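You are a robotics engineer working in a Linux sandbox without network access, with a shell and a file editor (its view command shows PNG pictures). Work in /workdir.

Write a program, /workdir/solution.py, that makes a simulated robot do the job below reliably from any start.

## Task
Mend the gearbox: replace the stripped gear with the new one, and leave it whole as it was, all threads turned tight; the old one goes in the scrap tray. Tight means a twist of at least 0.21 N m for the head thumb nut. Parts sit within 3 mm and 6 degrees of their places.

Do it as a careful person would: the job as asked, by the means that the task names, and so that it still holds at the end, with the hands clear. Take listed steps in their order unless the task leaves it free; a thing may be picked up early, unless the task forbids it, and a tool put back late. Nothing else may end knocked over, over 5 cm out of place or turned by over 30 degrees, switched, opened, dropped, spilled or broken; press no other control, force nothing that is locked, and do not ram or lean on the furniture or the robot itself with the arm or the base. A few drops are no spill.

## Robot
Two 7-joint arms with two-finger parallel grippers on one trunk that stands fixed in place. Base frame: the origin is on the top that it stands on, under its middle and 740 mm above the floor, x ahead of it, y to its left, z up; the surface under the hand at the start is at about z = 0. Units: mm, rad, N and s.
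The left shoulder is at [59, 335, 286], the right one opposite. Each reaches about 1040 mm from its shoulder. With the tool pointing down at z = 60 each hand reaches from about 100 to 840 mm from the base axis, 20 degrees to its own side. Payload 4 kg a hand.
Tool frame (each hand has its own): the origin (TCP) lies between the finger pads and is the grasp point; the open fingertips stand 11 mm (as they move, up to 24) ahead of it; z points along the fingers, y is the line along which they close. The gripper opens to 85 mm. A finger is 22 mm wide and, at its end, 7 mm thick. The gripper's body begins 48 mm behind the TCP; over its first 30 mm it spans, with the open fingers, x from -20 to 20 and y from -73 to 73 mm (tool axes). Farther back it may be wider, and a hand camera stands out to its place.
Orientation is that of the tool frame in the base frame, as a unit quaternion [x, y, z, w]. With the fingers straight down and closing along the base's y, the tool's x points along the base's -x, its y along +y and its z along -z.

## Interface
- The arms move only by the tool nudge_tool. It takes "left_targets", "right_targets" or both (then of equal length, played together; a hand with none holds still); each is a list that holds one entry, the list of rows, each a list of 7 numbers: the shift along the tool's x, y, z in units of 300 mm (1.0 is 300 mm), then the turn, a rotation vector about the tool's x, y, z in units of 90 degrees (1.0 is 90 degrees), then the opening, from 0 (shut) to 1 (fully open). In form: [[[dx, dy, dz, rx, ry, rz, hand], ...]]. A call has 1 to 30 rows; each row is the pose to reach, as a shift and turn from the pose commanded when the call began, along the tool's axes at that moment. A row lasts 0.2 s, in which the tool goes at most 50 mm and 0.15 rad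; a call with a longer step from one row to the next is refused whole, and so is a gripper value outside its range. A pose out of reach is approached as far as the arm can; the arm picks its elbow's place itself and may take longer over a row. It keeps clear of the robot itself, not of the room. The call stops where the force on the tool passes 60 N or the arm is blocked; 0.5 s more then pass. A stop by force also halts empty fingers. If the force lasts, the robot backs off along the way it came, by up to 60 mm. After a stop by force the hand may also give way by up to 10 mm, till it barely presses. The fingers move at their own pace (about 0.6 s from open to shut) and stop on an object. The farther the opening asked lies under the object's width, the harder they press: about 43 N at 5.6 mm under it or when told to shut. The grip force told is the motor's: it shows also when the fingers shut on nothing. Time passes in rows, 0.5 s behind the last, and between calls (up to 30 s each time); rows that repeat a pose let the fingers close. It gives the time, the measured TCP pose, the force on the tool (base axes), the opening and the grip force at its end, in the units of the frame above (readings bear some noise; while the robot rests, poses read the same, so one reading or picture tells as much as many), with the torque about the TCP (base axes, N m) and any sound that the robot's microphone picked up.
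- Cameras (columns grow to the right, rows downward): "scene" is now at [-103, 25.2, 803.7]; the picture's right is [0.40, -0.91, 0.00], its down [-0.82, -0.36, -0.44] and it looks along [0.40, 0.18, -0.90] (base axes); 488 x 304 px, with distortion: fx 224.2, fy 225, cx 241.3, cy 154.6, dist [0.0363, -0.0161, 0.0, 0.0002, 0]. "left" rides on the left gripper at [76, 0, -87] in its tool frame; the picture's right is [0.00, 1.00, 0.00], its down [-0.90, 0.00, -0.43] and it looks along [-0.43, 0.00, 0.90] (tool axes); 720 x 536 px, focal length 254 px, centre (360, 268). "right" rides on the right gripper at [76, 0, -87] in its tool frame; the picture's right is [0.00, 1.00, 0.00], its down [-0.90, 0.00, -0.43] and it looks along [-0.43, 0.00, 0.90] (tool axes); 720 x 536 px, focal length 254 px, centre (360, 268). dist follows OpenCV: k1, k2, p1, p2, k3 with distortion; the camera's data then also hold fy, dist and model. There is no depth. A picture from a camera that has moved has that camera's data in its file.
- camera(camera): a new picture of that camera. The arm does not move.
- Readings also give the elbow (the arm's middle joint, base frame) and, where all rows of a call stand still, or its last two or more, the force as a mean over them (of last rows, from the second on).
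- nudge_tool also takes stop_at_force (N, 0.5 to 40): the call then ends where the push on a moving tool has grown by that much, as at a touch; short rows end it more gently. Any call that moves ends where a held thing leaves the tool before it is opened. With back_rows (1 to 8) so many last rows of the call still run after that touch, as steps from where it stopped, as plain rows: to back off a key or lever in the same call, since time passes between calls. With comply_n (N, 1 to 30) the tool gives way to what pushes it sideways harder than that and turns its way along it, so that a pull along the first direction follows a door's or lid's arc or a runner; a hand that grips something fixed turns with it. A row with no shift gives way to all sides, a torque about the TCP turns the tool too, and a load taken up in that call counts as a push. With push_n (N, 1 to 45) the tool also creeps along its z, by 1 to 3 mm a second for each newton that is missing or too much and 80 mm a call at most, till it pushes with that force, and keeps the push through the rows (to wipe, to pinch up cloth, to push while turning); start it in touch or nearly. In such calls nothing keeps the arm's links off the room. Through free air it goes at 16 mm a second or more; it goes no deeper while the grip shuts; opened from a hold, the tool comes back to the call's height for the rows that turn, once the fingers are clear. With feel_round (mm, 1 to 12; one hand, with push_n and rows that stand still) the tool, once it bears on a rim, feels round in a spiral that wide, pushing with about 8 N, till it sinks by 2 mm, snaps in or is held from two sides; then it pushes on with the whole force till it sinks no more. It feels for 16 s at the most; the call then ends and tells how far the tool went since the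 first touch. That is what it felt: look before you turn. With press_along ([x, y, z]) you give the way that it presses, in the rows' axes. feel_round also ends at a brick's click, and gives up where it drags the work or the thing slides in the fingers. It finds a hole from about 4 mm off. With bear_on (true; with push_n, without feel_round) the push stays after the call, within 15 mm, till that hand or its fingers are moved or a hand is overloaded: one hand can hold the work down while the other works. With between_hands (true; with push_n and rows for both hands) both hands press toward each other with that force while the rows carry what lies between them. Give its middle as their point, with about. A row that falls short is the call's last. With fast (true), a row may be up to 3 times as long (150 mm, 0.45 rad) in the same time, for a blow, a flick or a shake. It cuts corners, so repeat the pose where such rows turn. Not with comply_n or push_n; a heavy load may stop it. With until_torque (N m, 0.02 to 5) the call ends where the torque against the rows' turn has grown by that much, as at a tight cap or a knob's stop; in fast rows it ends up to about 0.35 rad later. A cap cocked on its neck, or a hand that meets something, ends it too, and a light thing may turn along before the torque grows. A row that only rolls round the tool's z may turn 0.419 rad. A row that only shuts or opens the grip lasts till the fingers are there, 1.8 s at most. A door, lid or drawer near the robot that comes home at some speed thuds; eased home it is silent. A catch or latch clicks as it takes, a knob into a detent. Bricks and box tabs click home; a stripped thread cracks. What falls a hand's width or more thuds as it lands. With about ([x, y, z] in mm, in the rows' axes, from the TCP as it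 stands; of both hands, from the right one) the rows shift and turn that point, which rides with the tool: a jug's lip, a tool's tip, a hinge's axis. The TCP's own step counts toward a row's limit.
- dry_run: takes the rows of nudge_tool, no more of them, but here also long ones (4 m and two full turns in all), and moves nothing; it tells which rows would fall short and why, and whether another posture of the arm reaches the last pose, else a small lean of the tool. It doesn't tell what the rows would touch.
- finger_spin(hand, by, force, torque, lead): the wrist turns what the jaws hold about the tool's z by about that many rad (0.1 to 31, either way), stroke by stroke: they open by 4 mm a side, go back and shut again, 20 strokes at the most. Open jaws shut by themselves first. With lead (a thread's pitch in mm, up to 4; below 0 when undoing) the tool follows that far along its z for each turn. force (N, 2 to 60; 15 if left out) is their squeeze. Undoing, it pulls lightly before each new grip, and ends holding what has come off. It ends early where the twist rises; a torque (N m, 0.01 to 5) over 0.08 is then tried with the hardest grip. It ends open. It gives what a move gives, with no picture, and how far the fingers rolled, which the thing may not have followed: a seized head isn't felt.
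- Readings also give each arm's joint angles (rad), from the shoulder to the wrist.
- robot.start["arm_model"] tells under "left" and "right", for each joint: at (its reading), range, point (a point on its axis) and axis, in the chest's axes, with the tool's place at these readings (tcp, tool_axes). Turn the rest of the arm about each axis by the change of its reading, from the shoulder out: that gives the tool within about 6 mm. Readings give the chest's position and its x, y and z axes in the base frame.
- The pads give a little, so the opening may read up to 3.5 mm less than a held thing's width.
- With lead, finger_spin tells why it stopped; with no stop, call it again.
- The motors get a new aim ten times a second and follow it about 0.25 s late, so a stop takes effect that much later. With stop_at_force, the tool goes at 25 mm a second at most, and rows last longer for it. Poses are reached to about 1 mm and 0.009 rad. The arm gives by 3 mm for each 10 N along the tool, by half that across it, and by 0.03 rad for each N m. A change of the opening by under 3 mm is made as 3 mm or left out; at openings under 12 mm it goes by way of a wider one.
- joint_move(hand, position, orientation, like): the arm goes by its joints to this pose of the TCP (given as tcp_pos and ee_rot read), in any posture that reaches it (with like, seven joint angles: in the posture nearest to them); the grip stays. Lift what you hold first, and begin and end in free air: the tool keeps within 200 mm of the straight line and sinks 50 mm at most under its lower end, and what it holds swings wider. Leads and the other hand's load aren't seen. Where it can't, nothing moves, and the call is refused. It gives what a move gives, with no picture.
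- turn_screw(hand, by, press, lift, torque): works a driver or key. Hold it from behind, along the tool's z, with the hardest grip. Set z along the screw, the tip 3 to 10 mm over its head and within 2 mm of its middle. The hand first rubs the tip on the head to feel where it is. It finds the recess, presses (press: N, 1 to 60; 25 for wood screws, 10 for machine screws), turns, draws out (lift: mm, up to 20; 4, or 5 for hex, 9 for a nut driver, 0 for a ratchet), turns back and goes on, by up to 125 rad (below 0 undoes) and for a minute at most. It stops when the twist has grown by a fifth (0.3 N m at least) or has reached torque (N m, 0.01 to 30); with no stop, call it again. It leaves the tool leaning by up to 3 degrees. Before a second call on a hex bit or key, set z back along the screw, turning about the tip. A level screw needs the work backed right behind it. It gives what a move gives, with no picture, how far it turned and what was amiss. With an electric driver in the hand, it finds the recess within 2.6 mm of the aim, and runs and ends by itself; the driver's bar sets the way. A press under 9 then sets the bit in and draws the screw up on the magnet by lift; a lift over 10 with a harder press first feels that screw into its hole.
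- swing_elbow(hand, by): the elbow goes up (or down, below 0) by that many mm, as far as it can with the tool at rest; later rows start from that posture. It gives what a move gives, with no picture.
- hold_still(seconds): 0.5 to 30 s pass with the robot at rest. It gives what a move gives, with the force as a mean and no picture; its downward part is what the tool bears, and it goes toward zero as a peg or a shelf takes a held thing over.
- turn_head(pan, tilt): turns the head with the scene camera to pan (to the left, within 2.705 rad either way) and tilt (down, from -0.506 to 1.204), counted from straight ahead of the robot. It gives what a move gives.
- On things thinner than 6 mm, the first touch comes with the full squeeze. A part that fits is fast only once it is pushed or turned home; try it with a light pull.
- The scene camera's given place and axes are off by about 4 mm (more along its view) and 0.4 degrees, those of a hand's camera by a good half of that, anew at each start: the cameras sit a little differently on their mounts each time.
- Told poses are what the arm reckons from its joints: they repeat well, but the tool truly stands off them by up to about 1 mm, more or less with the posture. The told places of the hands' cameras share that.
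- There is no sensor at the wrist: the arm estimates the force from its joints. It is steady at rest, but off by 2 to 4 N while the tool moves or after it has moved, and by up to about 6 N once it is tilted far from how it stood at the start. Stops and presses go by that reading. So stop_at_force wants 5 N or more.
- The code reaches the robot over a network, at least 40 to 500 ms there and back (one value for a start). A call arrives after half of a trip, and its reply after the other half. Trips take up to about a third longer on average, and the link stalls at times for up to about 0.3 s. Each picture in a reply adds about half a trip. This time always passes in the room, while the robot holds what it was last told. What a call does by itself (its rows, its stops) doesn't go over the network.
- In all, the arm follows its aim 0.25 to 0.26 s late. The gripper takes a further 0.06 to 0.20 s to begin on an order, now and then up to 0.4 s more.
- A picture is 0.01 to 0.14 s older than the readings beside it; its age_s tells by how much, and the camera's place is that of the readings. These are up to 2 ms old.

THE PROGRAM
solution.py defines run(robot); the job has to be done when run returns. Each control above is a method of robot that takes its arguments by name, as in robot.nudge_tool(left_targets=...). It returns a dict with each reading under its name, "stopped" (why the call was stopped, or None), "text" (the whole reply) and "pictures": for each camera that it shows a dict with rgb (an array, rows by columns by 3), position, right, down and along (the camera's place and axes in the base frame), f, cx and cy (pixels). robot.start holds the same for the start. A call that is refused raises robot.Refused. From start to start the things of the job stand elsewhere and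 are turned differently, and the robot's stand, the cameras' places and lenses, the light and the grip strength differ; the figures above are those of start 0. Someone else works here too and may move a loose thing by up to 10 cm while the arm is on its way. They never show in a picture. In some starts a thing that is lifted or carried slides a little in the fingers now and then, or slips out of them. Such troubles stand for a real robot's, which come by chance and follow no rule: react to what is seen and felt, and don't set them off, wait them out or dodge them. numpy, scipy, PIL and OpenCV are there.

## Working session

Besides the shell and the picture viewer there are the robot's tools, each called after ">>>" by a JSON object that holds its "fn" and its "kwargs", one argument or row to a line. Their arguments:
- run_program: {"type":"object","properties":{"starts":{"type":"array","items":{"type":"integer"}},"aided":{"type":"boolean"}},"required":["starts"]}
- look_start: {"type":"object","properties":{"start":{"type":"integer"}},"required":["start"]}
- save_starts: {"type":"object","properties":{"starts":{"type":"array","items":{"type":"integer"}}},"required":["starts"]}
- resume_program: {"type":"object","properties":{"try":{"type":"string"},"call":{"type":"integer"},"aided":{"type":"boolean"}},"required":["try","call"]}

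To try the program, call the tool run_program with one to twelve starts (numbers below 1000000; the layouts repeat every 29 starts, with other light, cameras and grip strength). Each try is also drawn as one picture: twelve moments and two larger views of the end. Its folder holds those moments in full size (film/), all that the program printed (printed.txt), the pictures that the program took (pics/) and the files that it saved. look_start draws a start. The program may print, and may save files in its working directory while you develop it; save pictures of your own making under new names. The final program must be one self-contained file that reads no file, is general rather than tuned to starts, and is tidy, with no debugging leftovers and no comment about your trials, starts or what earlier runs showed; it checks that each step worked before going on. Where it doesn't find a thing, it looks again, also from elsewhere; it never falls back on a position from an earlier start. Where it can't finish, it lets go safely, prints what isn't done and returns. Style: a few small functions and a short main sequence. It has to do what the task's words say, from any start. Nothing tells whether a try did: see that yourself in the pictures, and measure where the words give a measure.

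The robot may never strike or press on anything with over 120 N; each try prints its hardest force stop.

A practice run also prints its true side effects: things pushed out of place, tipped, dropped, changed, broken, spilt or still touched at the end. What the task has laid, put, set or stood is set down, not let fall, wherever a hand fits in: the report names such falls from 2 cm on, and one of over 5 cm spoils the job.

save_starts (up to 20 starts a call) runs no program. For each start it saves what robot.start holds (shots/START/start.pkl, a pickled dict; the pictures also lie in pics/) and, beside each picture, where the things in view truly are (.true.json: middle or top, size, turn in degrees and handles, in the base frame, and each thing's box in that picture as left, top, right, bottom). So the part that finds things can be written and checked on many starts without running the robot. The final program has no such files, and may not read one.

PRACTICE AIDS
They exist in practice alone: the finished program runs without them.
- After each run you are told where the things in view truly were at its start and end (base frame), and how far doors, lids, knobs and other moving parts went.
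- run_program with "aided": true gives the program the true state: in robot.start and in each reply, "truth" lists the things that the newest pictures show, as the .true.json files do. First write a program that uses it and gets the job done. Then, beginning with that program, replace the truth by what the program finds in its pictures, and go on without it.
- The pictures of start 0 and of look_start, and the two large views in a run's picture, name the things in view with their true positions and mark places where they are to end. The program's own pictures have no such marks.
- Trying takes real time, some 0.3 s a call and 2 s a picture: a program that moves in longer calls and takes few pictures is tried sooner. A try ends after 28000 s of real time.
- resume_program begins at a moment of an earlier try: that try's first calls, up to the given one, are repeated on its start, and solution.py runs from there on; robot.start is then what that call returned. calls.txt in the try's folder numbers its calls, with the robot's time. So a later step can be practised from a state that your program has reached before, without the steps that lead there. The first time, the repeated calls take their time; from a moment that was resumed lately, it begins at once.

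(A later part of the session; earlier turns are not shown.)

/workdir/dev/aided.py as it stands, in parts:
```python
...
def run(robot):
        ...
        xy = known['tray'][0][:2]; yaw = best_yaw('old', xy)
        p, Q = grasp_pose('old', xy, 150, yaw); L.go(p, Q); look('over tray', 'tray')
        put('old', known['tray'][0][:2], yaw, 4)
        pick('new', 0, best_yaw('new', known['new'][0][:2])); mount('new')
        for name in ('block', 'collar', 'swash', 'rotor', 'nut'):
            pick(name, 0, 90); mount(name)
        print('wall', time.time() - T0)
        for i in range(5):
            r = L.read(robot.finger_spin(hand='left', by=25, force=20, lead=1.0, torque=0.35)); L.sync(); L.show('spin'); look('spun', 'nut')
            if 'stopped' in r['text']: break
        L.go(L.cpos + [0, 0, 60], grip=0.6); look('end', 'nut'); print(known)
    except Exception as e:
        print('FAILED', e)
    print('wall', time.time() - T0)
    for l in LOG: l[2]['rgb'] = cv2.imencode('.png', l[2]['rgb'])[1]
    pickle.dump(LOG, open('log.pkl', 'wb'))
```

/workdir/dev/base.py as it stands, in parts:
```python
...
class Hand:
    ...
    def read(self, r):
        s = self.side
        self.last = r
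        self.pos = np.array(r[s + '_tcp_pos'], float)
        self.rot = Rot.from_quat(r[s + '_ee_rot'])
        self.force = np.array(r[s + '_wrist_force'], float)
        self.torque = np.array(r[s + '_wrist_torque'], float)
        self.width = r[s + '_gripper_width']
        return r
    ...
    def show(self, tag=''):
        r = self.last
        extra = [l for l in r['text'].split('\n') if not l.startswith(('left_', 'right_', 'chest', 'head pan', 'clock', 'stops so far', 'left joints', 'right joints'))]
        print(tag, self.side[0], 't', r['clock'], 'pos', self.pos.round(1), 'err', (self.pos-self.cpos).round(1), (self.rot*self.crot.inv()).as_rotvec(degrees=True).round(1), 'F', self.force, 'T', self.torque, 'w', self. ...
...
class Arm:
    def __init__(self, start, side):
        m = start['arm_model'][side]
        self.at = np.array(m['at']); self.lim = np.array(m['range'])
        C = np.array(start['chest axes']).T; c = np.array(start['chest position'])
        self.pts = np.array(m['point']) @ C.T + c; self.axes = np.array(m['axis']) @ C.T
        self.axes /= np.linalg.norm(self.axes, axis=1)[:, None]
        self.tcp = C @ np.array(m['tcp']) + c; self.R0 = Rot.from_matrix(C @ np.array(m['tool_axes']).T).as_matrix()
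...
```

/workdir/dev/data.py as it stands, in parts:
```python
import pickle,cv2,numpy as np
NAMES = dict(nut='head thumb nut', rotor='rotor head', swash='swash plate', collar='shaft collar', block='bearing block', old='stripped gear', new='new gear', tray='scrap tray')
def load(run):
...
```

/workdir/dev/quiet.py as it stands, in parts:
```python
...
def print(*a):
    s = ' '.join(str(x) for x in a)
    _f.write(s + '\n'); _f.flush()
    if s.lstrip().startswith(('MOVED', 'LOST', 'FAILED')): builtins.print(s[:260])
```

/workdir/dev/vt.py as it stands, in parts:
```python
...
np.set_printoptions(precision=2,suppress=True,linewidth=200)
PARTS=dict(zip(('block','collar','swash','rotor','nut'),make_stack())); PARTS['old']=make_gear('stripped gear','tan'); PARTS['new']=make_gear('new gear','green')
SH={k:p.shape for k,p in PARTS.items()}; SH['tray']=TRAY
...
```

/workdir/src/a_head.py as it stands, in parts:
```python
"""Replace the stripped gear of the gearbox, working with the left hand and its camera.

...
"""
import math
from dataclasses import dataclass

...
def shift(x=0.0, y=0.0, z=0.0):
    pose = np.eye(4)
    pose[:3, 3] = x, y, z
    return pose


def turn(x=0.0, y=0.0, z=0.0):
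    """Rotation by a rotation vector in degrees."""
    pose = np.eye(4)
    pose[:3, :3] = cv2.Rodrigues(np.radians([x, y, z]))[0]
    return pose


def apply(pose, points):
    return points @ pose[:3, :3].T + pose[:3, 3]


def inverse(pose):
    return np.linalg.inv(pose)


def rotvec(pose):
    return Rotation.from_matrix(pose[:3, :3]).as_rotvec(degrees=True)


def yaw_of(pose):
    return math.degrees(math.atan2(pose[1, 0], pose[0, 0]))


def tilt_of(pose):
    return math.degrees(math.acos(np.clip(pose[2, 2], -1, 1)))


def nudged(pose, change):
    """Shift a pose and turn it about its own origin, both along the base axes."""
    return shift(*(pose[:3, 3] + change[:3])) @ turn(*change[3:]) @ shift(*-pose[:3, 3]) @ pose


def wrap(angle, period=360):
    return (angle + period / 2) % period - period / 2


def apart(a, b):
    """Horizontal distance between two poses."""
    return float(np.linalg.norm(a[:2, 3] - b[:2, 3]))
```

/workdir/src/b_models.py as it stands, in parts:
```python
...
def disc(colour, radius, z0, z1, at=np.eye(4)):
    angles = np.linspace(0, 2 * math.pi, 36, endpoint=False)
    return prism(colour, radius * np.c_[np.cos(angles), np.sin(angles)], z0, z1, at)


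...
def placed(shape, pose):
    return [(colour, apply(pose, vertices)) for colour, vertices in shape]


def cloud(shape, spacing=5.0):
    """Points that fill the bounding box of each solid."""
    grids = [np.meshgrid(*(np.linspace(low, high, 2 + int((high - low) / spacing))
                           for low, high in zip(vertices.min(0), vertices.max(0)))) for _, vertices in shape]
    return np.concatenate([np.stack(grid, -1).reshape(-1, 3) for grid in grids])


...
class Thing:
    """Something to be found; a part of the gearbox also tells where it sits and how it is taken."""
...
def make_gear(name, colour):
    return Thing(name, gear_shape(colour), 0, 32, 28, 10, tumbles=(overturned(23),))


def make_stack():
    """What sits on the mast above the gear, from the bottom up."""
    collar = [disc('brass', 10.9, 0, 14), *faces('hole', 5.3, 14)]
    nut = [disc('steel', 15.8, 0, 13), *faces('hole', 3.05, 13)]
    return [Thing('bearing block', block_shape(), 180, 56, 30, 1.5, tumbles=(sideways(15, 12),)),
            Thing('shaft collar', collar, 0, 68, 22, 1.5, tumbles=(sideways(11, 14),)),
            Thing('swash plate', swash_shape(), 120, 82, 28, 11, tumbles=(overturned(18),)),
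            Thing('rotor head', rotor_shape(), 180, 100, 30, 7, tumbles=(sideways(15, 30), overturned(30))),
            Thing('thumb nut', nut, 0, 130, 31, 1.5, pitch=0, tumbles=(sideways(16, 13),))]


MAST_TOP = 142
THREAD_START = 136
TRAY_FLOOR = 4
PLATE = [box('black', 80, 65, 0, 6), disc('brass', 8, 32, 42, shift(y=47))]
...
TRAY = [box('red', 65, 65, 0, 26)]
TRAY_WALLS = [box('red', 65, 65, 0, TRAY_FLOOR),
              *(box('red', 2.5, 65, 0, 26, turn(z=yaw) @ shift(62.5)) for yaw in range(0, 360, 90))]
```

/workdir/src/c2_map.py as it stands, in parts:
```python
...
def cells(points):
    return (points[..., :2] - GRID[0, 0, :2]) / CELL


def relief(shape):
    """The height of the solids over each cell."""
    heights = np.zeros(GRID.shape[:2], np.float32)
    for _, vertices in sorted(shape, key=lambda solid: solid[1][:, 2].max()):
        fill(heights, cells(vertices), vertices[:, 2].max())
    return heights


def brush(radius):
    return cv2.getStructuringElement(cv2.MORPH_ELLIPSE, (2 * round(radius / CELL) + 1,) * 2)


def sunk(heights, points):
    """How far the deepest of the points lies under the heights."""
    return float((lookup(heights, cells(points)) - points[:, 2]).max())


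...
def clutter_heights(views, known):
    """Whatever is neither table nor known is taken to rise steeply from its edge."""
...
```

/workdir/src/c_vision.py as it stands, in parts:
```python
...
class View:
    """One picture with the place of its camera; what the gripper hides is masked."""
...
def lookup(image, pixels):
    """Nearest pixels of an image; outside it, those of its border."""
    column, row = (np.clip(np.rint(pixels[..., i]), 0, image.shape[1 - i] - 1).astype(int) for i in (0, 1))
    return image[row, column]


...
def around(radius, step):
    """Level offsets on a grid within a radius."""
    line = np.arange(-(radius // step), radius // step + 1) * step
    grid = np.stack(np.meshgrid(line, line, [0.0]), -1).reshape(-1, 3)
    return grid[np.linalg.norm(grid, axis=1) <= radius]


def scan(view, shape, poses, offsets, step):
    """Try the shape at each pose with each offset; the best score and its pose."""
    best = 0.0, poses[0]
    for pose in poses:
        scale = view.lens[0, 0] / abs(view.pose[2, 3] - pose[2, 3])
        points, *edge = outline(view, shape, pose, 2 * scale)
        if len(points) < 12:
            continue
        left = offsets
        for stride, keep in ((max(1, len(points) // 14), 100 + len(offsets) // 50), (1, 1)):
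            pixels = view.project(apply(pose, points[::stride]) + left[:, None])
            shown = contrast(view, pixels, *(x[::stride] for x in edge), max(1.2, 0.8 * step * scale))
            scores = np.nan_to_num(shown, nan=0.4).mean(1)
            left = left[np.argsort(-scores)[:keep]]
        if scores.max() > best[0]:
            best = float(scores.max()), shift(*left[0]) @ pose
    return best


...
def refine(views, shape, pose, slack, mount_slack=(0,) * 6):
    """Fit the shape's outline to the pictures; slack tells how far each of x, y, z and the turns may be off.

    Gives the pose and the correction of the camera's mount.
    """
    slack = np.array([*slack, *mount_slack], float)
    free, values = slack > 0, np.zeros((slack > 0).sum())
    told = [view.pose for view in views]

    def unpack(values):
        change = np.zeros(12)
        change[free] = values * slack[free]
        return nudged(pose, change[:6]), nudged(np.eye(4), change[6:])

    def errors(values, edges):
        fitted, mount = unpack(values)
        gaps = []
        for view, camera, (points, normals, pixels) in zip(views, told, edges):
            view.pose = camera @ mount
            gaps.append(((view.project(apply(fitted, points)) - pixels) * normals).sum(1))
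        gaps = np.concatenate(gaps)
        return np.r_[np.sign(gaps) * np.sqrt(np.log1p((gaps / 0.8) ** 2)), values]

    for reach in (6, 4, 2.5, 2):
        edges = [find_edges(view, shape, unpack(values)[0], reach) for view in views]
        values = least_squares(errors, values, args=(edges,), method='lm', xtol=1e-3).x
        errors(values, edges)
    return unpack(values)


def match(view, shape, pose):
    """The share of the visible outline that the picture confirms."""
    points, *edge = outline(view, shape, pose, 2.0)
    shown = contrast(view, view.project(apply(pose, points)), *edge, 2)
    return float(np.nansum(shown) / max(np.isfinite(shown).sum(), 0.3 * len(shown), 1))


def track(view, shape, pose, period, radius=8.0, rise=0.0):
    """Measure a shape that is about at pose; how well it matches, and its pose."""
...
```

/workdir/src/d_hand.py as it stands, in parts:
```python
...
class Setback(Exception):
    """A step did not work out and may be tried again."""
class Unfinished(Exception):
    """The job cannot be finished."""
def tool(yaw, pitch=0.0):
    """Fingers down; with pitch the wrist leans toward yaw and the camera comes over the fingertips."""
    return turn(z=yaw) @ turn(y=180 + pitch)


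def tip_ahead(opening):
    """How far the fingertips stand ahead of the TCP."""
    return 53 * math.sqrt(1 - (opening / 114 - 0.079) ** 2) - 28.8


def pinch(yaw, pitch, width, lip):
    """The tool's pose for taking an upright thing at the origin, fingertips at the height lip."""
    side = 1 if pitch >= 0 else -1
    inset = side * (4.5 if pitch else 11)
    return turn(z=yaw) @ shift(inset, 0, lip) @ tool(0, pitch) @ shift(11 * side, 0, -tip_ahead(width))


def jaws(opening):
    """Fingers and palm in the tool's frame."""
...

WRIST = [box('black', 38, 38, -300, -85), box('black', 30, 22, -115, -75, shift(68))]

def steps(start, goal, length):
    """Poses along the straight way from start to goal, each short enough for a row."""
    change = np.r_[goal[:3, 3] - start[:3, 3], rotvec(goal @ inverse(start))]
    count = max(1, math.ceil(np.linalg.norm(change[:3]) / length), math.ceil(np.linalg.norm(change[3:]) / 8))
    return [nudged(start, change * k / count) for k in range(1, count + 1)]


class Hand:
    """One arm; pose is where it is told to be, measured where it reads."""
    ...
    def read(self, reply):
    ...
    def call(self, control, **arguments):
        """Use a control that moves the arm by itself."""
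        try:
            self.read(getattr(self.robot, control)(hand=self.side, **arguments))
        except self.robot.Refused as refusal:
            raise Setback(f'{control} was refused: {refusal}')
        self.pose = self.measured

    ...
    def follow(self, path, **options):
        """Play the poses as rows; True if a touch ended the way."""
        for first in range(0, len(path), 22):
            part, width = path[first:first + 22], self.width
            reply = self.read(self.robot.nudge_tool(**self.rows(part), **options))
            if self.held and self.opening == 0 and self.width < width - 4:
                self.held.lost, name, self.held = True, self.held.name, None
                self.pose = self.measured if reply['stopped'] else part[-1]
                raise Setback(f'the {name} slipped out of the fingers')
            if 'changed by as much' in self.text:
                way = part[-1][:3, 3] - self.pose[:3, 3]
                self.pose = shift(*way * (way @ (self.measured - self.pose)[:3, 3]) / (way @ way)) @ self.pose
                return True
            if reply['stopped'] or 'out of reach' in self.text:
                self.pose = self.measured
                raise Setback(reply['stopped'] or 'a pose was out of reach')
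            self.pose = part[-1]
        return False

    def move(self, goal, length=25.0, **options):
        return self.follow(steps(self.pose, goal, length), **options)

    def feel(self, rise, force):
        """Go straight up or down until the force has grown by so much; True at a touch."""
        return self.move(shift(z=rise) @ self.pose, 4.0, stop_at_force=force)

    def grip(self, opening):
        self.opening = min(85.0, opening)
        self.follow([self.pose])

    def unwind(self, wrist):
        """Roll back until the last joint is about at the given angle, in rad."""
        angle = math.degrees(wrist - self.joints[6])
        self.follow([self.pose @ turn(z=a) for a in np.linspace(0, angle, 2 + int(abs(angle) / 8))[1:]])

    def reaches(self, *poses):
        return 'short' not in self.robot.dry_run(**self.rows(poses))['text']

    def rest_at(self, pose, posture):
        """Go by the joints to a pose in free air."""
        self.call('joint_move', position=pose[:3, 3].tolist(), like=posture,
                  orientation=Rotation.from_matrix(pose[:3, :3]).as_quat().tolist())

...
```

View /workdir/m.png

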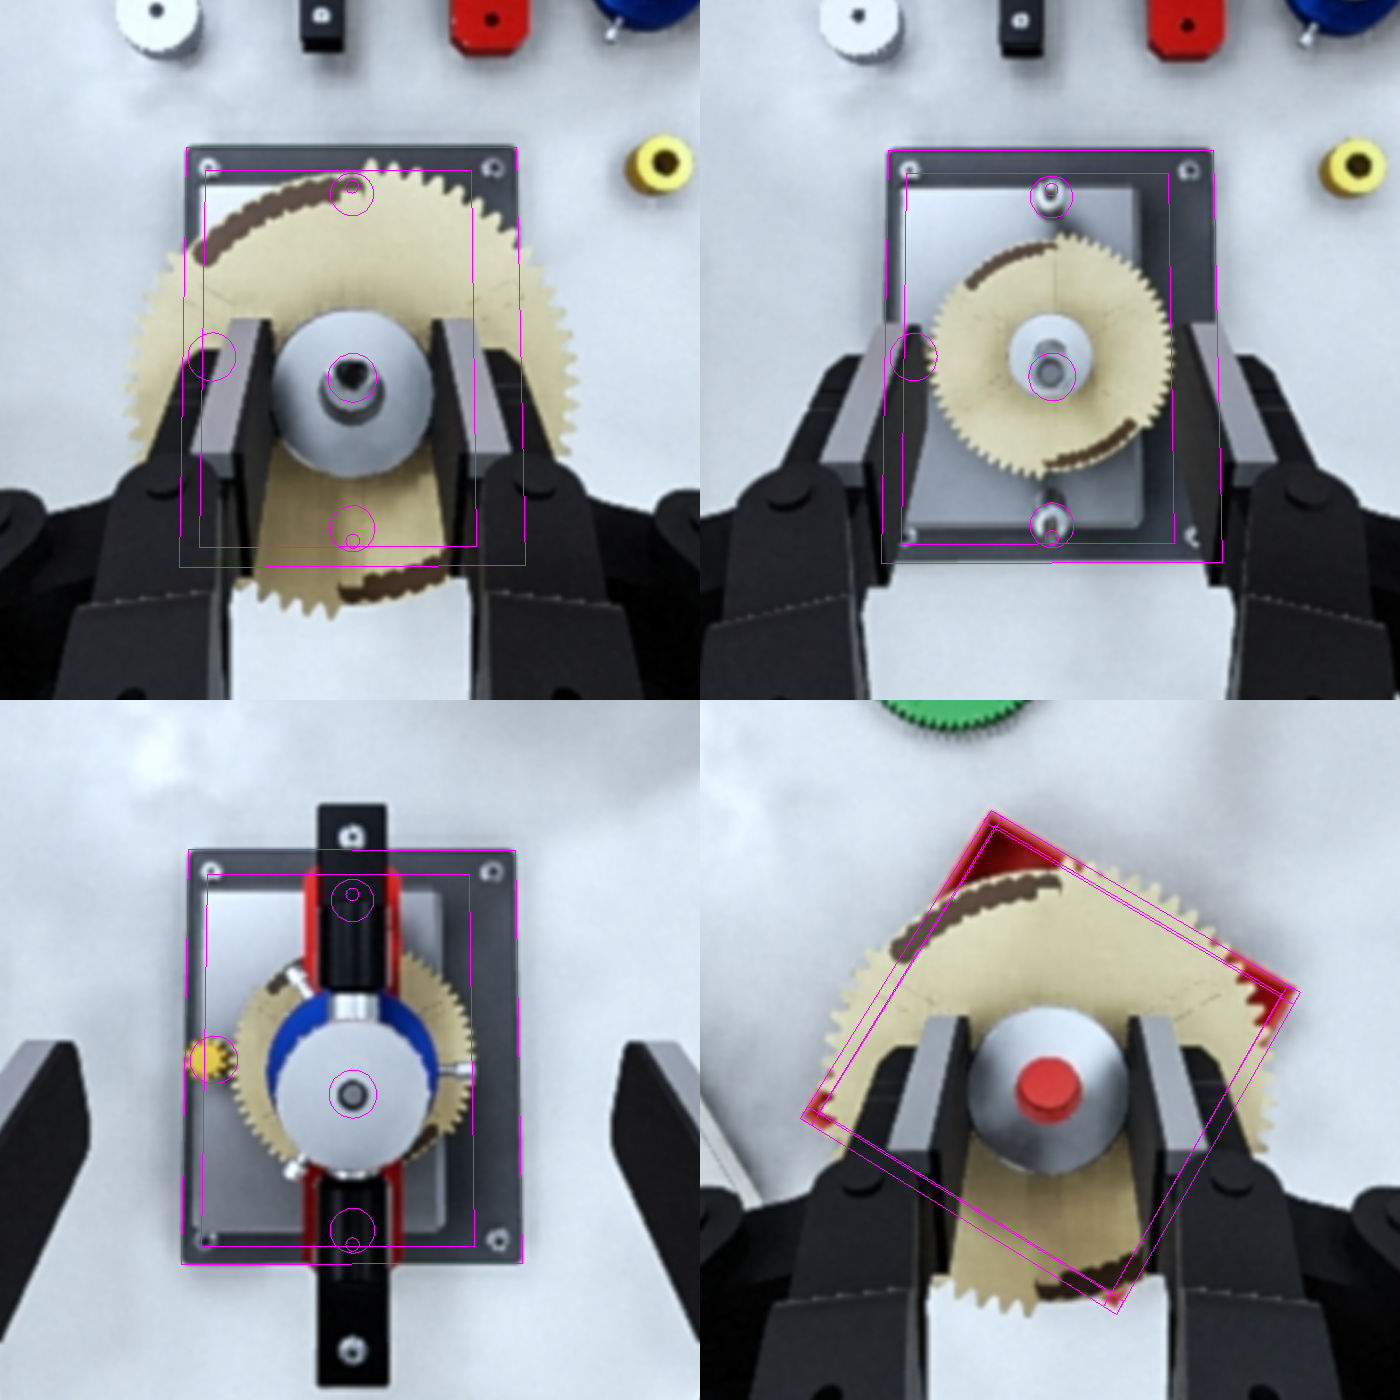

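```bash
cd /workdir; python3 - <<'E'
s=open('src/b_models.py').read()
i=s.index('PLATE = '); j=s.index('TRAY = ')
s=s[:i]+'''PLATE = [box('black', 80, 65, 0, 6), disc('brass', 7, 32, 42, shift(y=49))]
FRAME = [*PLATE, box('steel', 61, 44, 6, 30, shift(y=12)), disc('steel', 5, 30, MAST_TOP),
         *(disc('steel', radius, 30, top, shift(x)) for x in (-52, 52) for radius, top in ((6, 56), (2.5, 70)))]
'''+s[j:]
open('src/b_models.py','w').write(s)

s=open('src/d_hand.py').read()
s=s.replace('''def tip_ahead(''','''def heading_of(pose):
    return wrap(yaw_of(pose) + 180)


def tip_ahead(''')
s=s.replace('''            self.pose = part[-1]
        return False
''','''            self.pose = nudged(part[-1], 0.25 * change(part[-1], self.measured))
        return False
''')
s=s.replace('''    change = np.r_[goal[:3, 3] - start[:3, 3], rotvec(goal @ inverse(start))]
    count = max(1, math.ceil(np.linalg.norm(change[:3]) / length), math.ceil(np.linalg.norm(change[3:]) / 8))
    return [nudged(start, change * k / count) for k in range(1, count + 1)]
''','''    way = change(start, goal)
    count = max(1, math.ceil(np.linalg.norm(way[:3]) / length), math.ceil(np.linalg.norm(way[3:]) / 8))
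    return [nudged(start, way * k / count) for k in range(1, count + 1)]
''')
s=s.replace('''    def unwind(''','''    def hold(self, part):
        self.held, self.offset, self.opening = part, inverse(self.measured) @ part.pose, 0

    def release(self):
        self.held = None
        self.grip(self.width + SPARE)

    def carrying(self, place, heading):
        """The tool's pose that has the held part upright at a place."""
        grasp = inverse(self.offset)
        return shift(*place) @ turn(z=heading - heading_of(grasp)) @ grasp

    def unwind(''')
s=s.replace("WRIST = [", "SPARE = 16.0    # the jaws open this much wider than a part\nWRIST = [")
open('src/d_hand.py','w').write(s)

s=open('src/a_head.py').read()
s=s.replace('''def nudged(pose, change):
    """Shift a pose and turn it about its own origin, both along the base axes."""
    return shift(*(pose[:3, 3] + change[:3])) @ turn(*change[3:]) @ shift(*-pose[:3, 3]) @ pose
''','''def nudged(pose, by):
    """Shift a pose and turn it about its own origin, both along the base axes."""
    return shift(*(pose[:3, 3] + by[:3])) @ turn(*by[3:]) @ shift(*-pose[:3, 3]) @ pose


def change(start, goal):
    """The nudge that takes one pose to another."""
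    return np.r_[goal[:3, 3] - start[:3, 3], rotvec(goal @ inverse(start))]


def at_height(pose, z):
    return shift(z=z - pose[2, 3]) @ pose
''')
open('src/a_head.py','w').write(s)
s=open('src/c_vision.py').read()
s=s.replace('''        change = np.zeros(12)
        change[free] = values * slack[free]
        return nudged(pose, change[:6]), nudged(np.eye(4), change[6:])''','''        by = np.zeros(12)
        by[free] = values * slack[free]
        return nudged(pose, by[:6]), nudged(np.eye(4), by[6:])''')
open('src/c_vision.py','w').write(s)
E
cat > src/e_bench.py <<'E'
# ---------------------------------------------------------------- bench

LOOKOUTS = [shift(x, y, 330) @ tool(yaw, 28) for x, y, yaw in (
    (290, 200, 70), (290, 20, 90), (290, -150, 90), (250, 330, 0), (430, 200, 30), (220, -280, 90))]
POSTURE = [0.0, 0.4, -0.4, 1.8, -0.3, 0.8, 1.9]
SEEN = 0.55


class Bench:
    """What is known about the table, and the moves of the working hand over it."""

    def __init__(self, robot):
        self.robot, self.hand = robot, Hand(robot, 'left')
        self.old, self.new = make_gear('stripped gear', 'tan'), make_gear('new gear', 'green')
        self.stack = make_stack()
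        self.built = [self.old, *self.stack]
        whole = PLATE + [solid for part in self.built for solid in placed(part.shape, shift(z=part.seat))]
        self.gearbox, self.tray = Thing('gearbox', whole, 360), Thing('scrap tray', TRAY, 90)
        self.mount, self.clutter, self.heading = np.eye(4), None, 90.0

    # Seeing

    def look(self):
        picture = self.hand.read(self.robot.camera(camera='left'))['pictures']['left']
        return View(picture, self.mount, placed(jaws(self.hand.width), self.hand.measured))

    def survey(self):
        """Find the gearbox, the new gear and the tray, and map what else stands about."""
        scores, views = {self.gearbox: 0.7, self.new: 0.85, self.tray: 0.85}, []
        for lookout in LOOKOUTS:
            self.hand.move(lookout)
            views.append(self.look())
            for thing in scores:
                poses = [at_height(shift(*lookout[:3, 3]), 0) @ turn(z=yaw) for yaw in range(0, thing.period or 1, 10)]
                _, pose = scan(views[-1], thing.shape, poses, around(300, 5), 5)
                score, pose = track(views[-1], thing.shape, pose, thing.period, radius=20)
                if score > scores[thing]:
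                    scores[thing], thing.pose, thing.lost = score, pose, False
            if len(views) >= 3 and not any(thing.lost for thing in scores):
                break
        else:
            raise Setback('not found: ' + ', '.join(thing.name for thing in scores if thing.lost))
        views += self.calibrate()
        bases = [disc('steel', 60, 0, 200, shift(*arm['point'][0][:2]))
                 for arm in (self.robot.start['arm_model'][side] for side in ('left', 'right'))]
        known = [solid for thing in scores for solid in placed(thing.shape, thing.pose)]
        self.clutter = np.maximum(clutter_heights(views, known), relief(bases))

    def calibrate(self):
        """Measure the mast from several sides, and with it how the camera sits on the hand."""
        box, views = self.gearbox, []
        self.mount, self.heading = np.eye(4), 90 + wrap(yaw_of(box.pose) - 90, 180)
        for yaw, pitch in ((self.heading, 30), (225, 0), (110, 0), (0, 0)):
            self.hand.move(shift(*box.pose[:2, 3], 195) @ tool(yaw, pitch))
            views.append(self.look())
            if pitch:
                _, box.pose = max((track(views[0], box.shape, box.pose @ turn(z=half), 360) for half in (0, 180)),
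                                  key=lambda found: found[0])
        box.pose, self.mount = refine(views, box.shape, box.pose, (5, 5, 5, 0, 0, 3), (2, 2, 3, 0.3, 0.3, 0.3))
        if min(match(view, box.shape, box.pose) for view in views) < SEEN:
            raise Setback('the gearbox does not show clearly')
        box.pose, self.heading = at_height(box.pose, 0), 90 + wrap(yaw_of(box.pose) - 90, 180)
        for part in self.built:
            part.pose, part.lost = box.pose @ shift(z=part.seat), False
        return views

    def on_mast(self, part):
        return apart(part.pose, self.gearbox.pose) < 4 and part.pose[2, 3] < MAST_TOP and tilt_of(part.pose) < 20

    def heights(self, but=None):
        """The height of all that is known, but for one thing and what the hand holds."""
        solids = placed(FRAME, self.gearbox.pose)
        for thing in (self.tray, self.new, *self.built):
            if not thing.lost and thing not in (but, self.hand.held):
                solids += placed(TRAY_WALLS if thing is self.tray else thing.shape, thing.pose)
        return np.maximum(self.clutter, relief(solids))

    def spot(self, view, thing, lying, radius):
        """Where within a radius a thing that lies like this fits the picture best."""
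        places = lying[:3, 3] + around(radius, 4)
        places = places[lookup(self.clutter, cells(places)) < 30]
        for other in (self.gearbox, self.new, *self.built):
            if other is not thing and not other.lost:
                places = places[np.linalg.norm(places[:, :2] - other.pose[:2, 3], axis=1) > 20]
        places[:, 2] = lookup(self.heights(thing), cells(places)) - apply(lying, cloud(thing.shape))[:, 2].min()
        period = thing.period if tilt_of(lying) < 45 else 360
        yaws = np.arange(-period / 2, period / 2, 10) if period else [0]
        poses = [nudged(lying, [0, 0, 0, 0, 0, yaw]) for yaw in yaws]
        _, pose = scan(view, thing.shape, poses, places - [*lying[:2, 3], 0], 4)
        return track(view, thing.shape, pose, period)

    def see(self, thing, radius=115):
        """Measure a thing in a new picture; it counts as lost if it does not show."""
        view, found = self.look(), []
        if apart(thing.pose, self.gearbox.pose) < 15:
            seat = shift(*self.gearbox.pose[:2, 3], thing.seat) @ turn(z=yaw_of(thing.pose))
            found.append(track(view, thing.shape, seat, thing.period, radius=0, rise=4))
        if thing.lost:
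            here = shift(*thing.pose[:2, 3]) @ turn(z=yaw_of(thing.pose))
            found += [self.spot(view, thing, here @ way, radius) for way in (np.eye(4), *thing.tumbles)]
        elif not self.on_mast(thing):
            found.append(self.spot(view, thing, thing.pose, radius))
        score, pose = max(found, key=lambda found: found[0])
        thing.lost = score < SEEN
        if not thing.lost:
            thing.pose = pose
        return not thing.lost

    def search(self, thing):
        """Look for a lost thing from over where it was, then from the lookouts."""
        above = [shift(*thing.pose[:2, 3], 220) @ tool(yaw, 30) for yaw in (self.heading, 0)]
        for lookout, radius in [(pose, 200) for pose in above] + [(pose, 500) for pose in LOOKOUTS]:
            if self.hand.reaches(lookout):
                self.travel(lookout)
                if self.see(thing, radius):
                    return
        raise Setback(f'the {thing.name} is not to be seen')

    # Moving

    def travel(self, goal):
        """Go to the goal, or as low over it as is clear; a load is carried no higher than need be."""
        hand, heights = self.hand, np.maximum(cv2.dilate(self.heights(), brush(12)), 32) + 8
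        way, bulk = [hand.pose, *steps(hand.pose, goal, 20)], hand.bulk()
        floors = np.array([pose[2, 3] + sunk(heights, apply(pose, bulk)) for pose in way])
        legs = np.maximum(floors[:-1], floors[1:])
        ahead = np.maximum.accumulate(legs[::-1])[::-1]
        levels = np.minimum(np.maximum.accumulate(legs), ahead) if hand.held else np.maximum(ahead, goal[2, 3])
        path = [hand.pose]
        for pose, level in zip([*way[1:], goal], [*levels, max(floors[-1], goal[2, 3])]):
            if abs(level - path[-1][2, 3]) > 3:
                path += [path[-1], *steps(path[-1], at_height(path[-1], level), 20), at_height(path[-1], level)]
            path.append(at_height(pose, level))
        hand.follow(path[1:])

    def choose(self, poses, bulk, heights):
        """The first of the tool's poses that is clear and in reach."""
        clear = (pose for pose in poses if sunk(heights, apply(pose, bulk)) < 1)
        for pose in itertools.islice(clear, 60):
            if self.hand.reaches(shift(z=50) @ pose, pose):
                return pose
        raise Setback('no pose of the hand is clear and in reach')

    def handiest(self, poses):
        """Poses that point down enough, in order of how near they are to the usual one."""
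        poses = [pose for pose in poses if tilt_of(pose) > 130 and abs(wrap(heading_of(pose) - 70)) < 150]
        return sorted(poses, key=lambda pose: abs(wrap(heading_of(pose) - self.heading)))

    def grasp(self, part):
        """The tool's pose in the frame of the part."""
        pitch = part.pitch if tilt_of(part.pose) < 45 else 55
        first, step = (0, 180) if part.period == 180 else (self.heading - yaw_of(part.pose), 15)
        poses = [part.pose @ pinch(first + yaw, pitch, part.width, part.lip) for yaw in range(0, 360, step)]
        pose = self.choose(self.handiest(poses), self.hand.bulk(part.width + SPARE), self.heights(part))
        return inverse(part.pose) @ pose

    def reach(self, part):
        """Bring the open jaws round a part, looking again on the way."""
        for _ in range(6):
            if part.lost:
                self.search(part)
            expected, grasp = part.pose, self.grasp(part)
            self.hand.grip(part.width + SPARE)
            self.travel(expected @ grasp)
            if self.see(part) and np.abs(change(expected, part.pose)).max() < 8:
                break
        else:
            raise Setback(f'the {part.name} does not stay in view')
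        if self.on_mast(part):
            part.pose[:2, 3] = self.gearbox.pose[:2, 3]
            part.pose[2, 3] = part.seat if abs(part.pose[2, 3] - part.seat) < 5 else part.pose[2, 3]
        goal = part.pose @ grasp
        self.hand.move(at_height(goal, self.hand.pose[2, 3]))
        if self.hand.feel(goal[2, 3] - self.hand.pose[2, 3], 10) and self.hand.pose[2, 3] > goal[2, 3] + 4:
            raise Setback(f'the fingers met something on the way to the {part.name}')

    def take(self, part):
        if self.hand.held is not part:
            self.reach(part)
            self.hand.grip(0)
            if abs(self.hand.width - part.width) > 3.5:
                raise Setback(f'the fingers missed the {part.name}')
            self.hand.hold(part)

    def lift_off(self, part):
        if self.on_mast(part) and self.hand.feel(MAST_TOP + 8 - part.pose[2, 3], 15):
            raise Setback(f'the {part.name} sticks on the mast')

    def lower(self, part, floor, force=6):
        """Let the held part down until it touches; how far above the floor it then is."""
        self.hand.feel(floor - 6 - part.pose[2, 3], force)
        return part.pose[2, 3] - floor

    def release(self):
        self.hand.release()
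        self.travel(self.hand.pose)

    def set_down(self, part, floor):
        if self.lower(part, floor) > 5:
            raise Setback(f'something is under the {part.name}')
        part.pose = shift(*part.pose[:2, 3], floor) @ turn(z=yaw_of(part.pose))
        self.release()
        if not self.see(part):
            raise Setback(f'the {part.name} is not where it was put')

    # Steps of the job

    def unscrew(self, nut):
        self.reach(nut)
        for _ in range(6):
            self.hand.call('finger_spin', by=-25, force=30, lead=-1.0)
            if 'come off' in self.hand.text:
                break
        else:
            raise Setback('the nut does not come off')
        nut.pose = self.hand.measured @ inverse(pinch(0, 0, nut.width, nut.lip))
        self.hand.hold(nut)

    def lay_aside(self, part):
        """Stand a part upright on a free patch of the table beside the gearbox."""
        self.take(part)
        self.lift_off(part)
        self.hand.unwind(self.heading)
        middle = apply(shift(*self.gearbox.pose[:2, 3]) @ turn(z=self.heading), np.array([-150, 50, 0]))
        offsets = around(300, 12)
        places = middle + offsets[np.argsort(np.linalg.norm(offsets, axis=1))]
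        poses = (self.hand.carrying(place, self.heading) for place in places)
        self.travel(self.choose(poses, self.hand.bulk(part.width + SPARE), cv2.dilate(self.heights(), brush(28))))
        self.set_down(part, 0)

    def in_tray(self, gear):
        return np.abs((inverse(self.tray.pose) @ gear.pose)[:3, 3]).max() < 25

    def scrap(self, gear):
        self.take(gear)
        self.lift_off(gear)
        for _ in range(5):
            if self.tray.lost:
                self.search(self.tray)
            expected = self.tray.pose
            poses = [self.hand.carrying([*expected[:2, 3], TRAY_FLOOR], self.heading + yaw) for yaw in range(0, 360, 15)]
            self.travel(self.choose(self.handiest(poses), self.hand.bulk(gear.width + SPARE), self.heights()))
            if self.see(self.tray) and apart(expected, self.tray.pose) < 6:
                break
        self.set_down(gear, TRAY_FLOOR)
        if not (self.see(self.tray) and self.in_tray(gear)):
            raise Setback('the stripped gear is not in the tray')

    def over_seat(self, part):
        """The tool's pose that has the held part over its seat, at its present height."""
        heading = self.heading
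        if part.period:
            heading += wrap(yaw_of(self.gearbox.pose) + heading_of(inverse(self.hand.offset)) - heading, part.period)
        return self.hand.carrying([*self.gearbox.pose[:2, 3], part.pose[2, 3]], heading)

    def slide_on(self, part):
        """Let the held part down the mast; where it catches, try a little to the side."""
        if not self.on_mast(part):
            self.travel(self.over_seat(part))
        for probe in PROBES:
            if part.pose[2, 3] > MAST_TOP - 15:
                score, pose = track(self.look(), part.shape, part.pose, part.period, rise=1)
                if score > SEEN:
                    part.pose = pose
                    self.hand.hold(part)
            self.hand.move(nudged(self.hand.pose, change(self.hand.measured, self.over_seat(part)) + probe))
            if self.lower(part, part.seat, 8) < 4:
                return
            self.hand.feel(4, 15)
        raise Setback(f'the {part.name} does not go down to its seat')

    def seated(self, part):
        error = change(self.gearbox.pose @ shift(z=part.seat), part.pose)
        return self.on_mast(part) and abs(error[2]) < 5 and (not part.period or abs(wrap(error[5], part.period)) < 2.5)

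    def fit(self, part):
        if not self.on_mast(part) and (part.lost or tilt_of(part.pose) > 1):
            self.lay_aside(part)
        for _ in range(3):
            self.take(part)
            self.slide_on(part)
            self.release()
            if self.see(part) and self.seated(part):
                return
        raise Setback(f'the {part.name} does not sit right')

    def screw_on(self, nut):
        nut.seat = THREAD_START
        self.fit(nut)
        self.reach(nut)
        for _ in range(5):
            self.hand.call('finger_spin', by=25, force=20, lead=1.0, torque=0.35)
            if 'rose to the torque' in self.hand.text:
                break
        else:
            raise Setback('the nut does not get tight')
        self.release()

    def let_go(self):
        """Stand down what the hand holds, open it and lift it clear."""
        part = self.hand.held
        if part:
            try:
                self.lay_aside(part)
            except Setback:
                if self.hand.held:
                    self.lower(part, 0)
        self.hand.release()
        self.hand.move(at_height(self.hand.pose, max(300, self.hand.pose[2, 3])))
        self.hand.rest_at(LOOKOUTS[0], POSTURE)

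    def attempt(self, step, *things):
        for retry in range(6):
            try:
                if retry:
                    self.let_go()
                return step(*things)
            except Setback as setback:
                print('Setback:', setback)
        raise Unfinished(step.__name__)


PROBES = [np.array([x, y, 0, 0, 0, yaw]) for x, y, yaw in (
    (0, 0, 0), (0, 0, 0), (1.2, 0, 0.8), (-1.2, 0, -0.8), (0, 1.2, 1.6), (0, -1.2, -1.6),
    (1.6, 1.6, 0.4), (-1.6, -1.6, -0.4), (1.6, -1.6, 2.4), (-1.6, 1.6, -2.4))]


def run(robot):
    bench = Bench(robot)
    *stack, nut = bench.stack
    try:
        Hand(robot, 'right').rest_at(shift(330, -480, 430) @ tool(0), [-0.9, 0.2, -0.3, 1.4, 0, 1.5, 2.0])
        bench.hand.rest_at(LOOKOUTS[0], POSTURE)
        bench.attempt(bench.survey)
        bench.attempt(bench.unscrew, nut)
        for part in (nut, *reversed(stack)):
            bench.attempt(bench.lay_aside, part)
        bench.attempt(bench.scrap, bench.old)
        for part in (bench.new, *stack):
            bench.attempt(bench.fit, part)
        bench.attempt(bench.screw_on, nut)
        print('The gearbox is mended.')
    except Unfinished as step:
        print('Not done:', step)
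    bench.let_go()
E
python3 - <<'E'
s=open('/workdir/src/d_hand.py').read()
i=s.index('    def unwind('); j=s.index('    def reaches(')
s=s[:i]+'''    def unwind(self, heading):
        """Roll to a heading, the way that keeps the last joint nearest to the middle of its range."""
        wrist = math.degrees(self.joints[6])
        angle = wrap(wrist + heading_of(self.pose) - heading) - wrist
        self.follow([self.pose @ turn(z=a) for a in np.linspace(0, angle, 2 + int(abs(angle) / 8))[1:]])

'''+s[j:]
open('/workdir/src/d_hand.py','w').write(s)
s=open('/workdir/src/a_head.py').read().replace('import math\n','import itertools\nimport math\n'); open('/workdir/src/a_head.py','w').write(s)
E
grep -n "unwind" -A6 src/d_hand.py; grep -hE "^(back|cal)" runs/015_start38/verbose.txt | cut -c1-220
```

```text
126:    def unwind(self, heading):
127-        """Roll to a heading, the way that keeps the last joint nearest to the middle of its range."""
128-        wrist = math.degrees(self.joints[6])
129-        angle = wrap(wrist + heading_of(self.pose) - heading) - wrist
130-        self.follow([self.pose @ turn(z=a) for a in np.linspace(0, angle, 2 + int(abs(angle) / 8))[1:]])
131-
132-    def reaches(self, *poses):
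cal l t 14.6 pos [ 265.3 -140.3  195.4] err [ 0.3 -0.3  0.4] [ 0.2 -0.2  0. ] F [ 0.4 -0.5  0.6] T [-0.04  0.05 -0.06] w 85.2 0.0 q [ 1.63  0.67  0.82  1.46 -0.5   1.23 -1.54] []
cal l t 18.4 pos [ 265.1 -140.2  194.8] err [ 0.1 -0.2 -0.2] [-0.1  0.1 -0.2] F [-0.7 -0.2 -0.7] T [ 0.05 -0.13 -0.06] w 85.2 0.1 q [ 1.34  0.58  0.31  1.45 -0.19  1.14  0.22] []
cal l t 21.9 pos [ 265.6 -140.1  195. ] err [ 0.6 -0.1  0. ] [-0.1 -0.1 -0.2] F [0.5 1.2 1.6] T [-0.2   0.01 -0.02] w 85.2 0.0 q [ 1.06  0.58 -0.16  1.44  0.1   1.13  1.91] []
back l t 134.4 pos [ 265.5 -140.9  212.5] err [ 0.5 -0.9  0.2] [ 0.2 -0.   0.2] F [1.1 0.5 0.1] T [-0.11  0.21 -0.09] w 29.6 34.2 q [ 1.57  0.62  0.7   1.42 -0.41  1.25  0.74] []
```

```bash
cd /workdir; python3 - <<'E'
s=open('src/e_bench.py').read()
s=s.replace("((self.heading, 30), (225, 0), (110, 0), (0, 0))","((self.heading, 30), (0, 0), (110, 0), (215, 0))")
s=s.replace('''        places = places[lookup(self.clutter, cells(places)) < 30]
        for other in (self.gearbox, self.new, *self.built):
            if other is not thing and not other.lost:
                places = places[np.linalg.norm(places[:, :2] - other.pose[:2, 3], axis=1) > 20]
        places[:, 2] = lookup(self.heights(thing), cells(places)) - apply(lying, cloud(thing.shape))[:, 2].min()
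''','''        places = places[lookup(self.clutter, cells(places)) < 30]
        places[:, 2] = -apply(lying, cloud(thing.shape))[:, 2].min()
        if thing is not self.tray:
            places[:, 2] += lookup(self.heights(thing), cells(places))
            for other in (self.gearbox, self.new, *self.built):
                if other is not thing and not other.lost:
                    places = places[np.linalg.norm(places[:, :2] - other.pose[:2, 3], axis=1) > 20]
''')
s=s.replace('''        self.hand.unwind(self.heading)
''','''        if tilt_of(self.hand.pose) > 170:
            self.hand.unwind(self.heading)
''')
s=s.replace('''        if not self.on_mast(part) and (part.lost or tilt_of(part.pose) > 1):
            self.lay_aside(part)
        for _ in range(3):
            self.take(part)
''','''        for _ in range(4):
            self.take(part)
            if tilt_of(part.pose) > 3:
                self.lay_aside(part)
                continue
''')
s=s.replace("for _ in range(5):\n            self.hand.call('finger_spin', by=25","for _ in range(4):\n            self.hand.call('finger_spin', by=25")
open('src/e_bench.py','w').write(s)
s=open('src/b_models.py').read().replace("130, 31, 1.5, pitch=0","130, 31, 2.5, pitch=0"); open('src/b_models.py','w').write(s)
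s=open('src/c_vision.py').read().replace("if len(points) < 12:","if len(points) < 12 or not len(offsets):"); open('src/c_vision.py','w').write(s)
E
cat > dev/harness.py <<'E'

# ---- dev harness
import pickle, builtins, traceback, time, sys
_f = open('verbose.txt', 'w'); _LOG = []; _S = dict(t=0, truth=[], bench=None)
def log(*a):
    _f.write(f"{_S['t']:6.1f} " + ' '.join(str(x) for x in a) + '\n'); _f.flush()
def print(*a):
    log(*a); builtins.print(f"{_S['t']:.0f}", ' '.join(str(x) for x in a)[:150])
np.set_printoptions(precision=1, suppress=True, linewidth=200)
_H = {'new gear': 23, 'stripped gear': 23, 'bearing block': 12, 'swash plate': 18, 'rotor head': 30, 'shaft collar': 14, 'thumb nut': 13, 'scrap tray': 26}
def _true(thing):
    for t in _S['truth']:
        if t['name'].endswith(thing.name) and 'centre' in t:
            mid = (thing.pose @ shift(0, -5 * (thing.name == 'swash plate'), _H[thing.name] / 2))[:3, 3]
            return f"true {t['centre']} {t['yaw']} tilt {t['tilt']} ERR {mid - t['centre']} {wrap(yaw_of(thing.pose) - t['yaw'], thing.period or 1e-9):.1f}"
    return 'no truth'
def _p(pose): return f"{pose[:3, 3]} y{yaw_of(pose):.1f} t{tilt_of(pose):.0f}"
_read = Hand.read
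def read(self, reply):
    _S['t'] = reply['clock']
    if reply.get('pictures') and 'truth' in reply: _S['truth'] = reply['truth']
    extra = [l[:110] for l in reply['text'].split('\n') if not l.startswith(('left_', 'right_', 'chest', 'head pan', 'clock', 'stops so far', 'left joints', 'right joints'))]
    r = _read(self, reply)
    if not reply.get('pictures'): log('      .', self.side[0], self.measured[:3, 3], f'h{heading_of(self.measured):.0f} p{180 - tilt_of(self.measured):.0f} w{self.width}', 'F', reply[self.side + '_wrist_force'], 'q', np.array(self.joints), extra or '')
    return r
Hand.read = read
_look = Bench.look
def look(self):
    v = _look(self); h = self.hand
    st = {t.name: (t.pose.copy() if t.pose is not None else None, t.lost) for t in (self.gearbox, self.tray, self.new, *self.built)}
    _LOG.append(dict(t=_S['t'], pic=_S['pic'], truth=_S['truth'], tool=h.measured.copy(), width=h.width, mount=self.mount, state=st, held=h.held and h.held.name, by=sys._getframe(1).f_code.co_name))
    return v
Bench.look = look
_View = View.__init__
def _vinit(self, picture, *a):
    p = dict(picture); p['rgb'] = cv2.imencode('.png', np.asarray(p['rgb']))[1]; _S['pic'] = p; _View(self, picture, *a)
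View.__init__ = _vinit
_track = track
def track(view, shape, pose, period, *a, **k):
    s, p = _track(view, shape, pose, period, *a, **k); log(f'    track #{len(_LOG) - 1} {s:.2f}', _p(p))
    h = _S['bench'].hand.held
    if h and shape is h.shape: q, h.pose = h.pose, p; log('    held', change(q, p), _true(h)); h.pose = q
    return s, p
_see = Bench.see
def see(self, thing, *a):
    r = _see(self, thing, *a); log('   see', thing.name, r, _p(thing.pose), _true(thing)); return r
Bench.see = see
def _wrap(name):
    f = getattr(Bench, name)
    def g(self, *a, **k):
        _S['bench'] = self; log(name.upper(), *(x.name for x in a if isinstance(x, Thing))); r = f(self, *a, **k)
        if name == 'lower': log('   lower ->', round(r, 1))
        if name == 'survey': log('   box', _p(self.gearbox.pose), 'mount', change(np.eye(4), self.mount))
        return r
    g.__name__ = name; setattr(Bench, name, g)
for _n in ('survey', 'unscrew', 'lay_aside', 'scrap', 'fit', 'screw_on', 'let_go', 'search', 'take', 'slide_on', 'lower'): _wrap(_n)
_run = run
def run(robot):
    t0 = time.time()
    try: _run(robot)
    except Exception: builtins.print(traceback.format_exc()[-700:]); log(traceback.format_exc())
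    log('wall', time.time() - t0)
    pickle.dump((_LOG, _S['bench'].clutter), open('log.pkl', 'wb'))
E
cat > build.sh <<'E'
#!/bin/sh
cd /workdir; cat src/a_head.py src/b_models.py src/c_vision.py src/c2_map.py src/d_hand.py src/e_bench.py "$@" > solution.py; python3 -m py_compile solution.py && wc -l solution.py; rm -rf __pycache__
E
chmod +x build.sh; for f in src/*.py; do tail -c 3 $f | xxd -p; done; ./build.sh dev/harness.py; python3 -m pyflakes solution.py 2>&1 | head
```

```text
964 solution.py
python3.13: No module named pyflakesbash: xxd: command not found
bash: xxd: command not found
bash: xxd: command not found
bash: xxd: command not found
bash: xxd: command not found
bash: xxd: command not found
```

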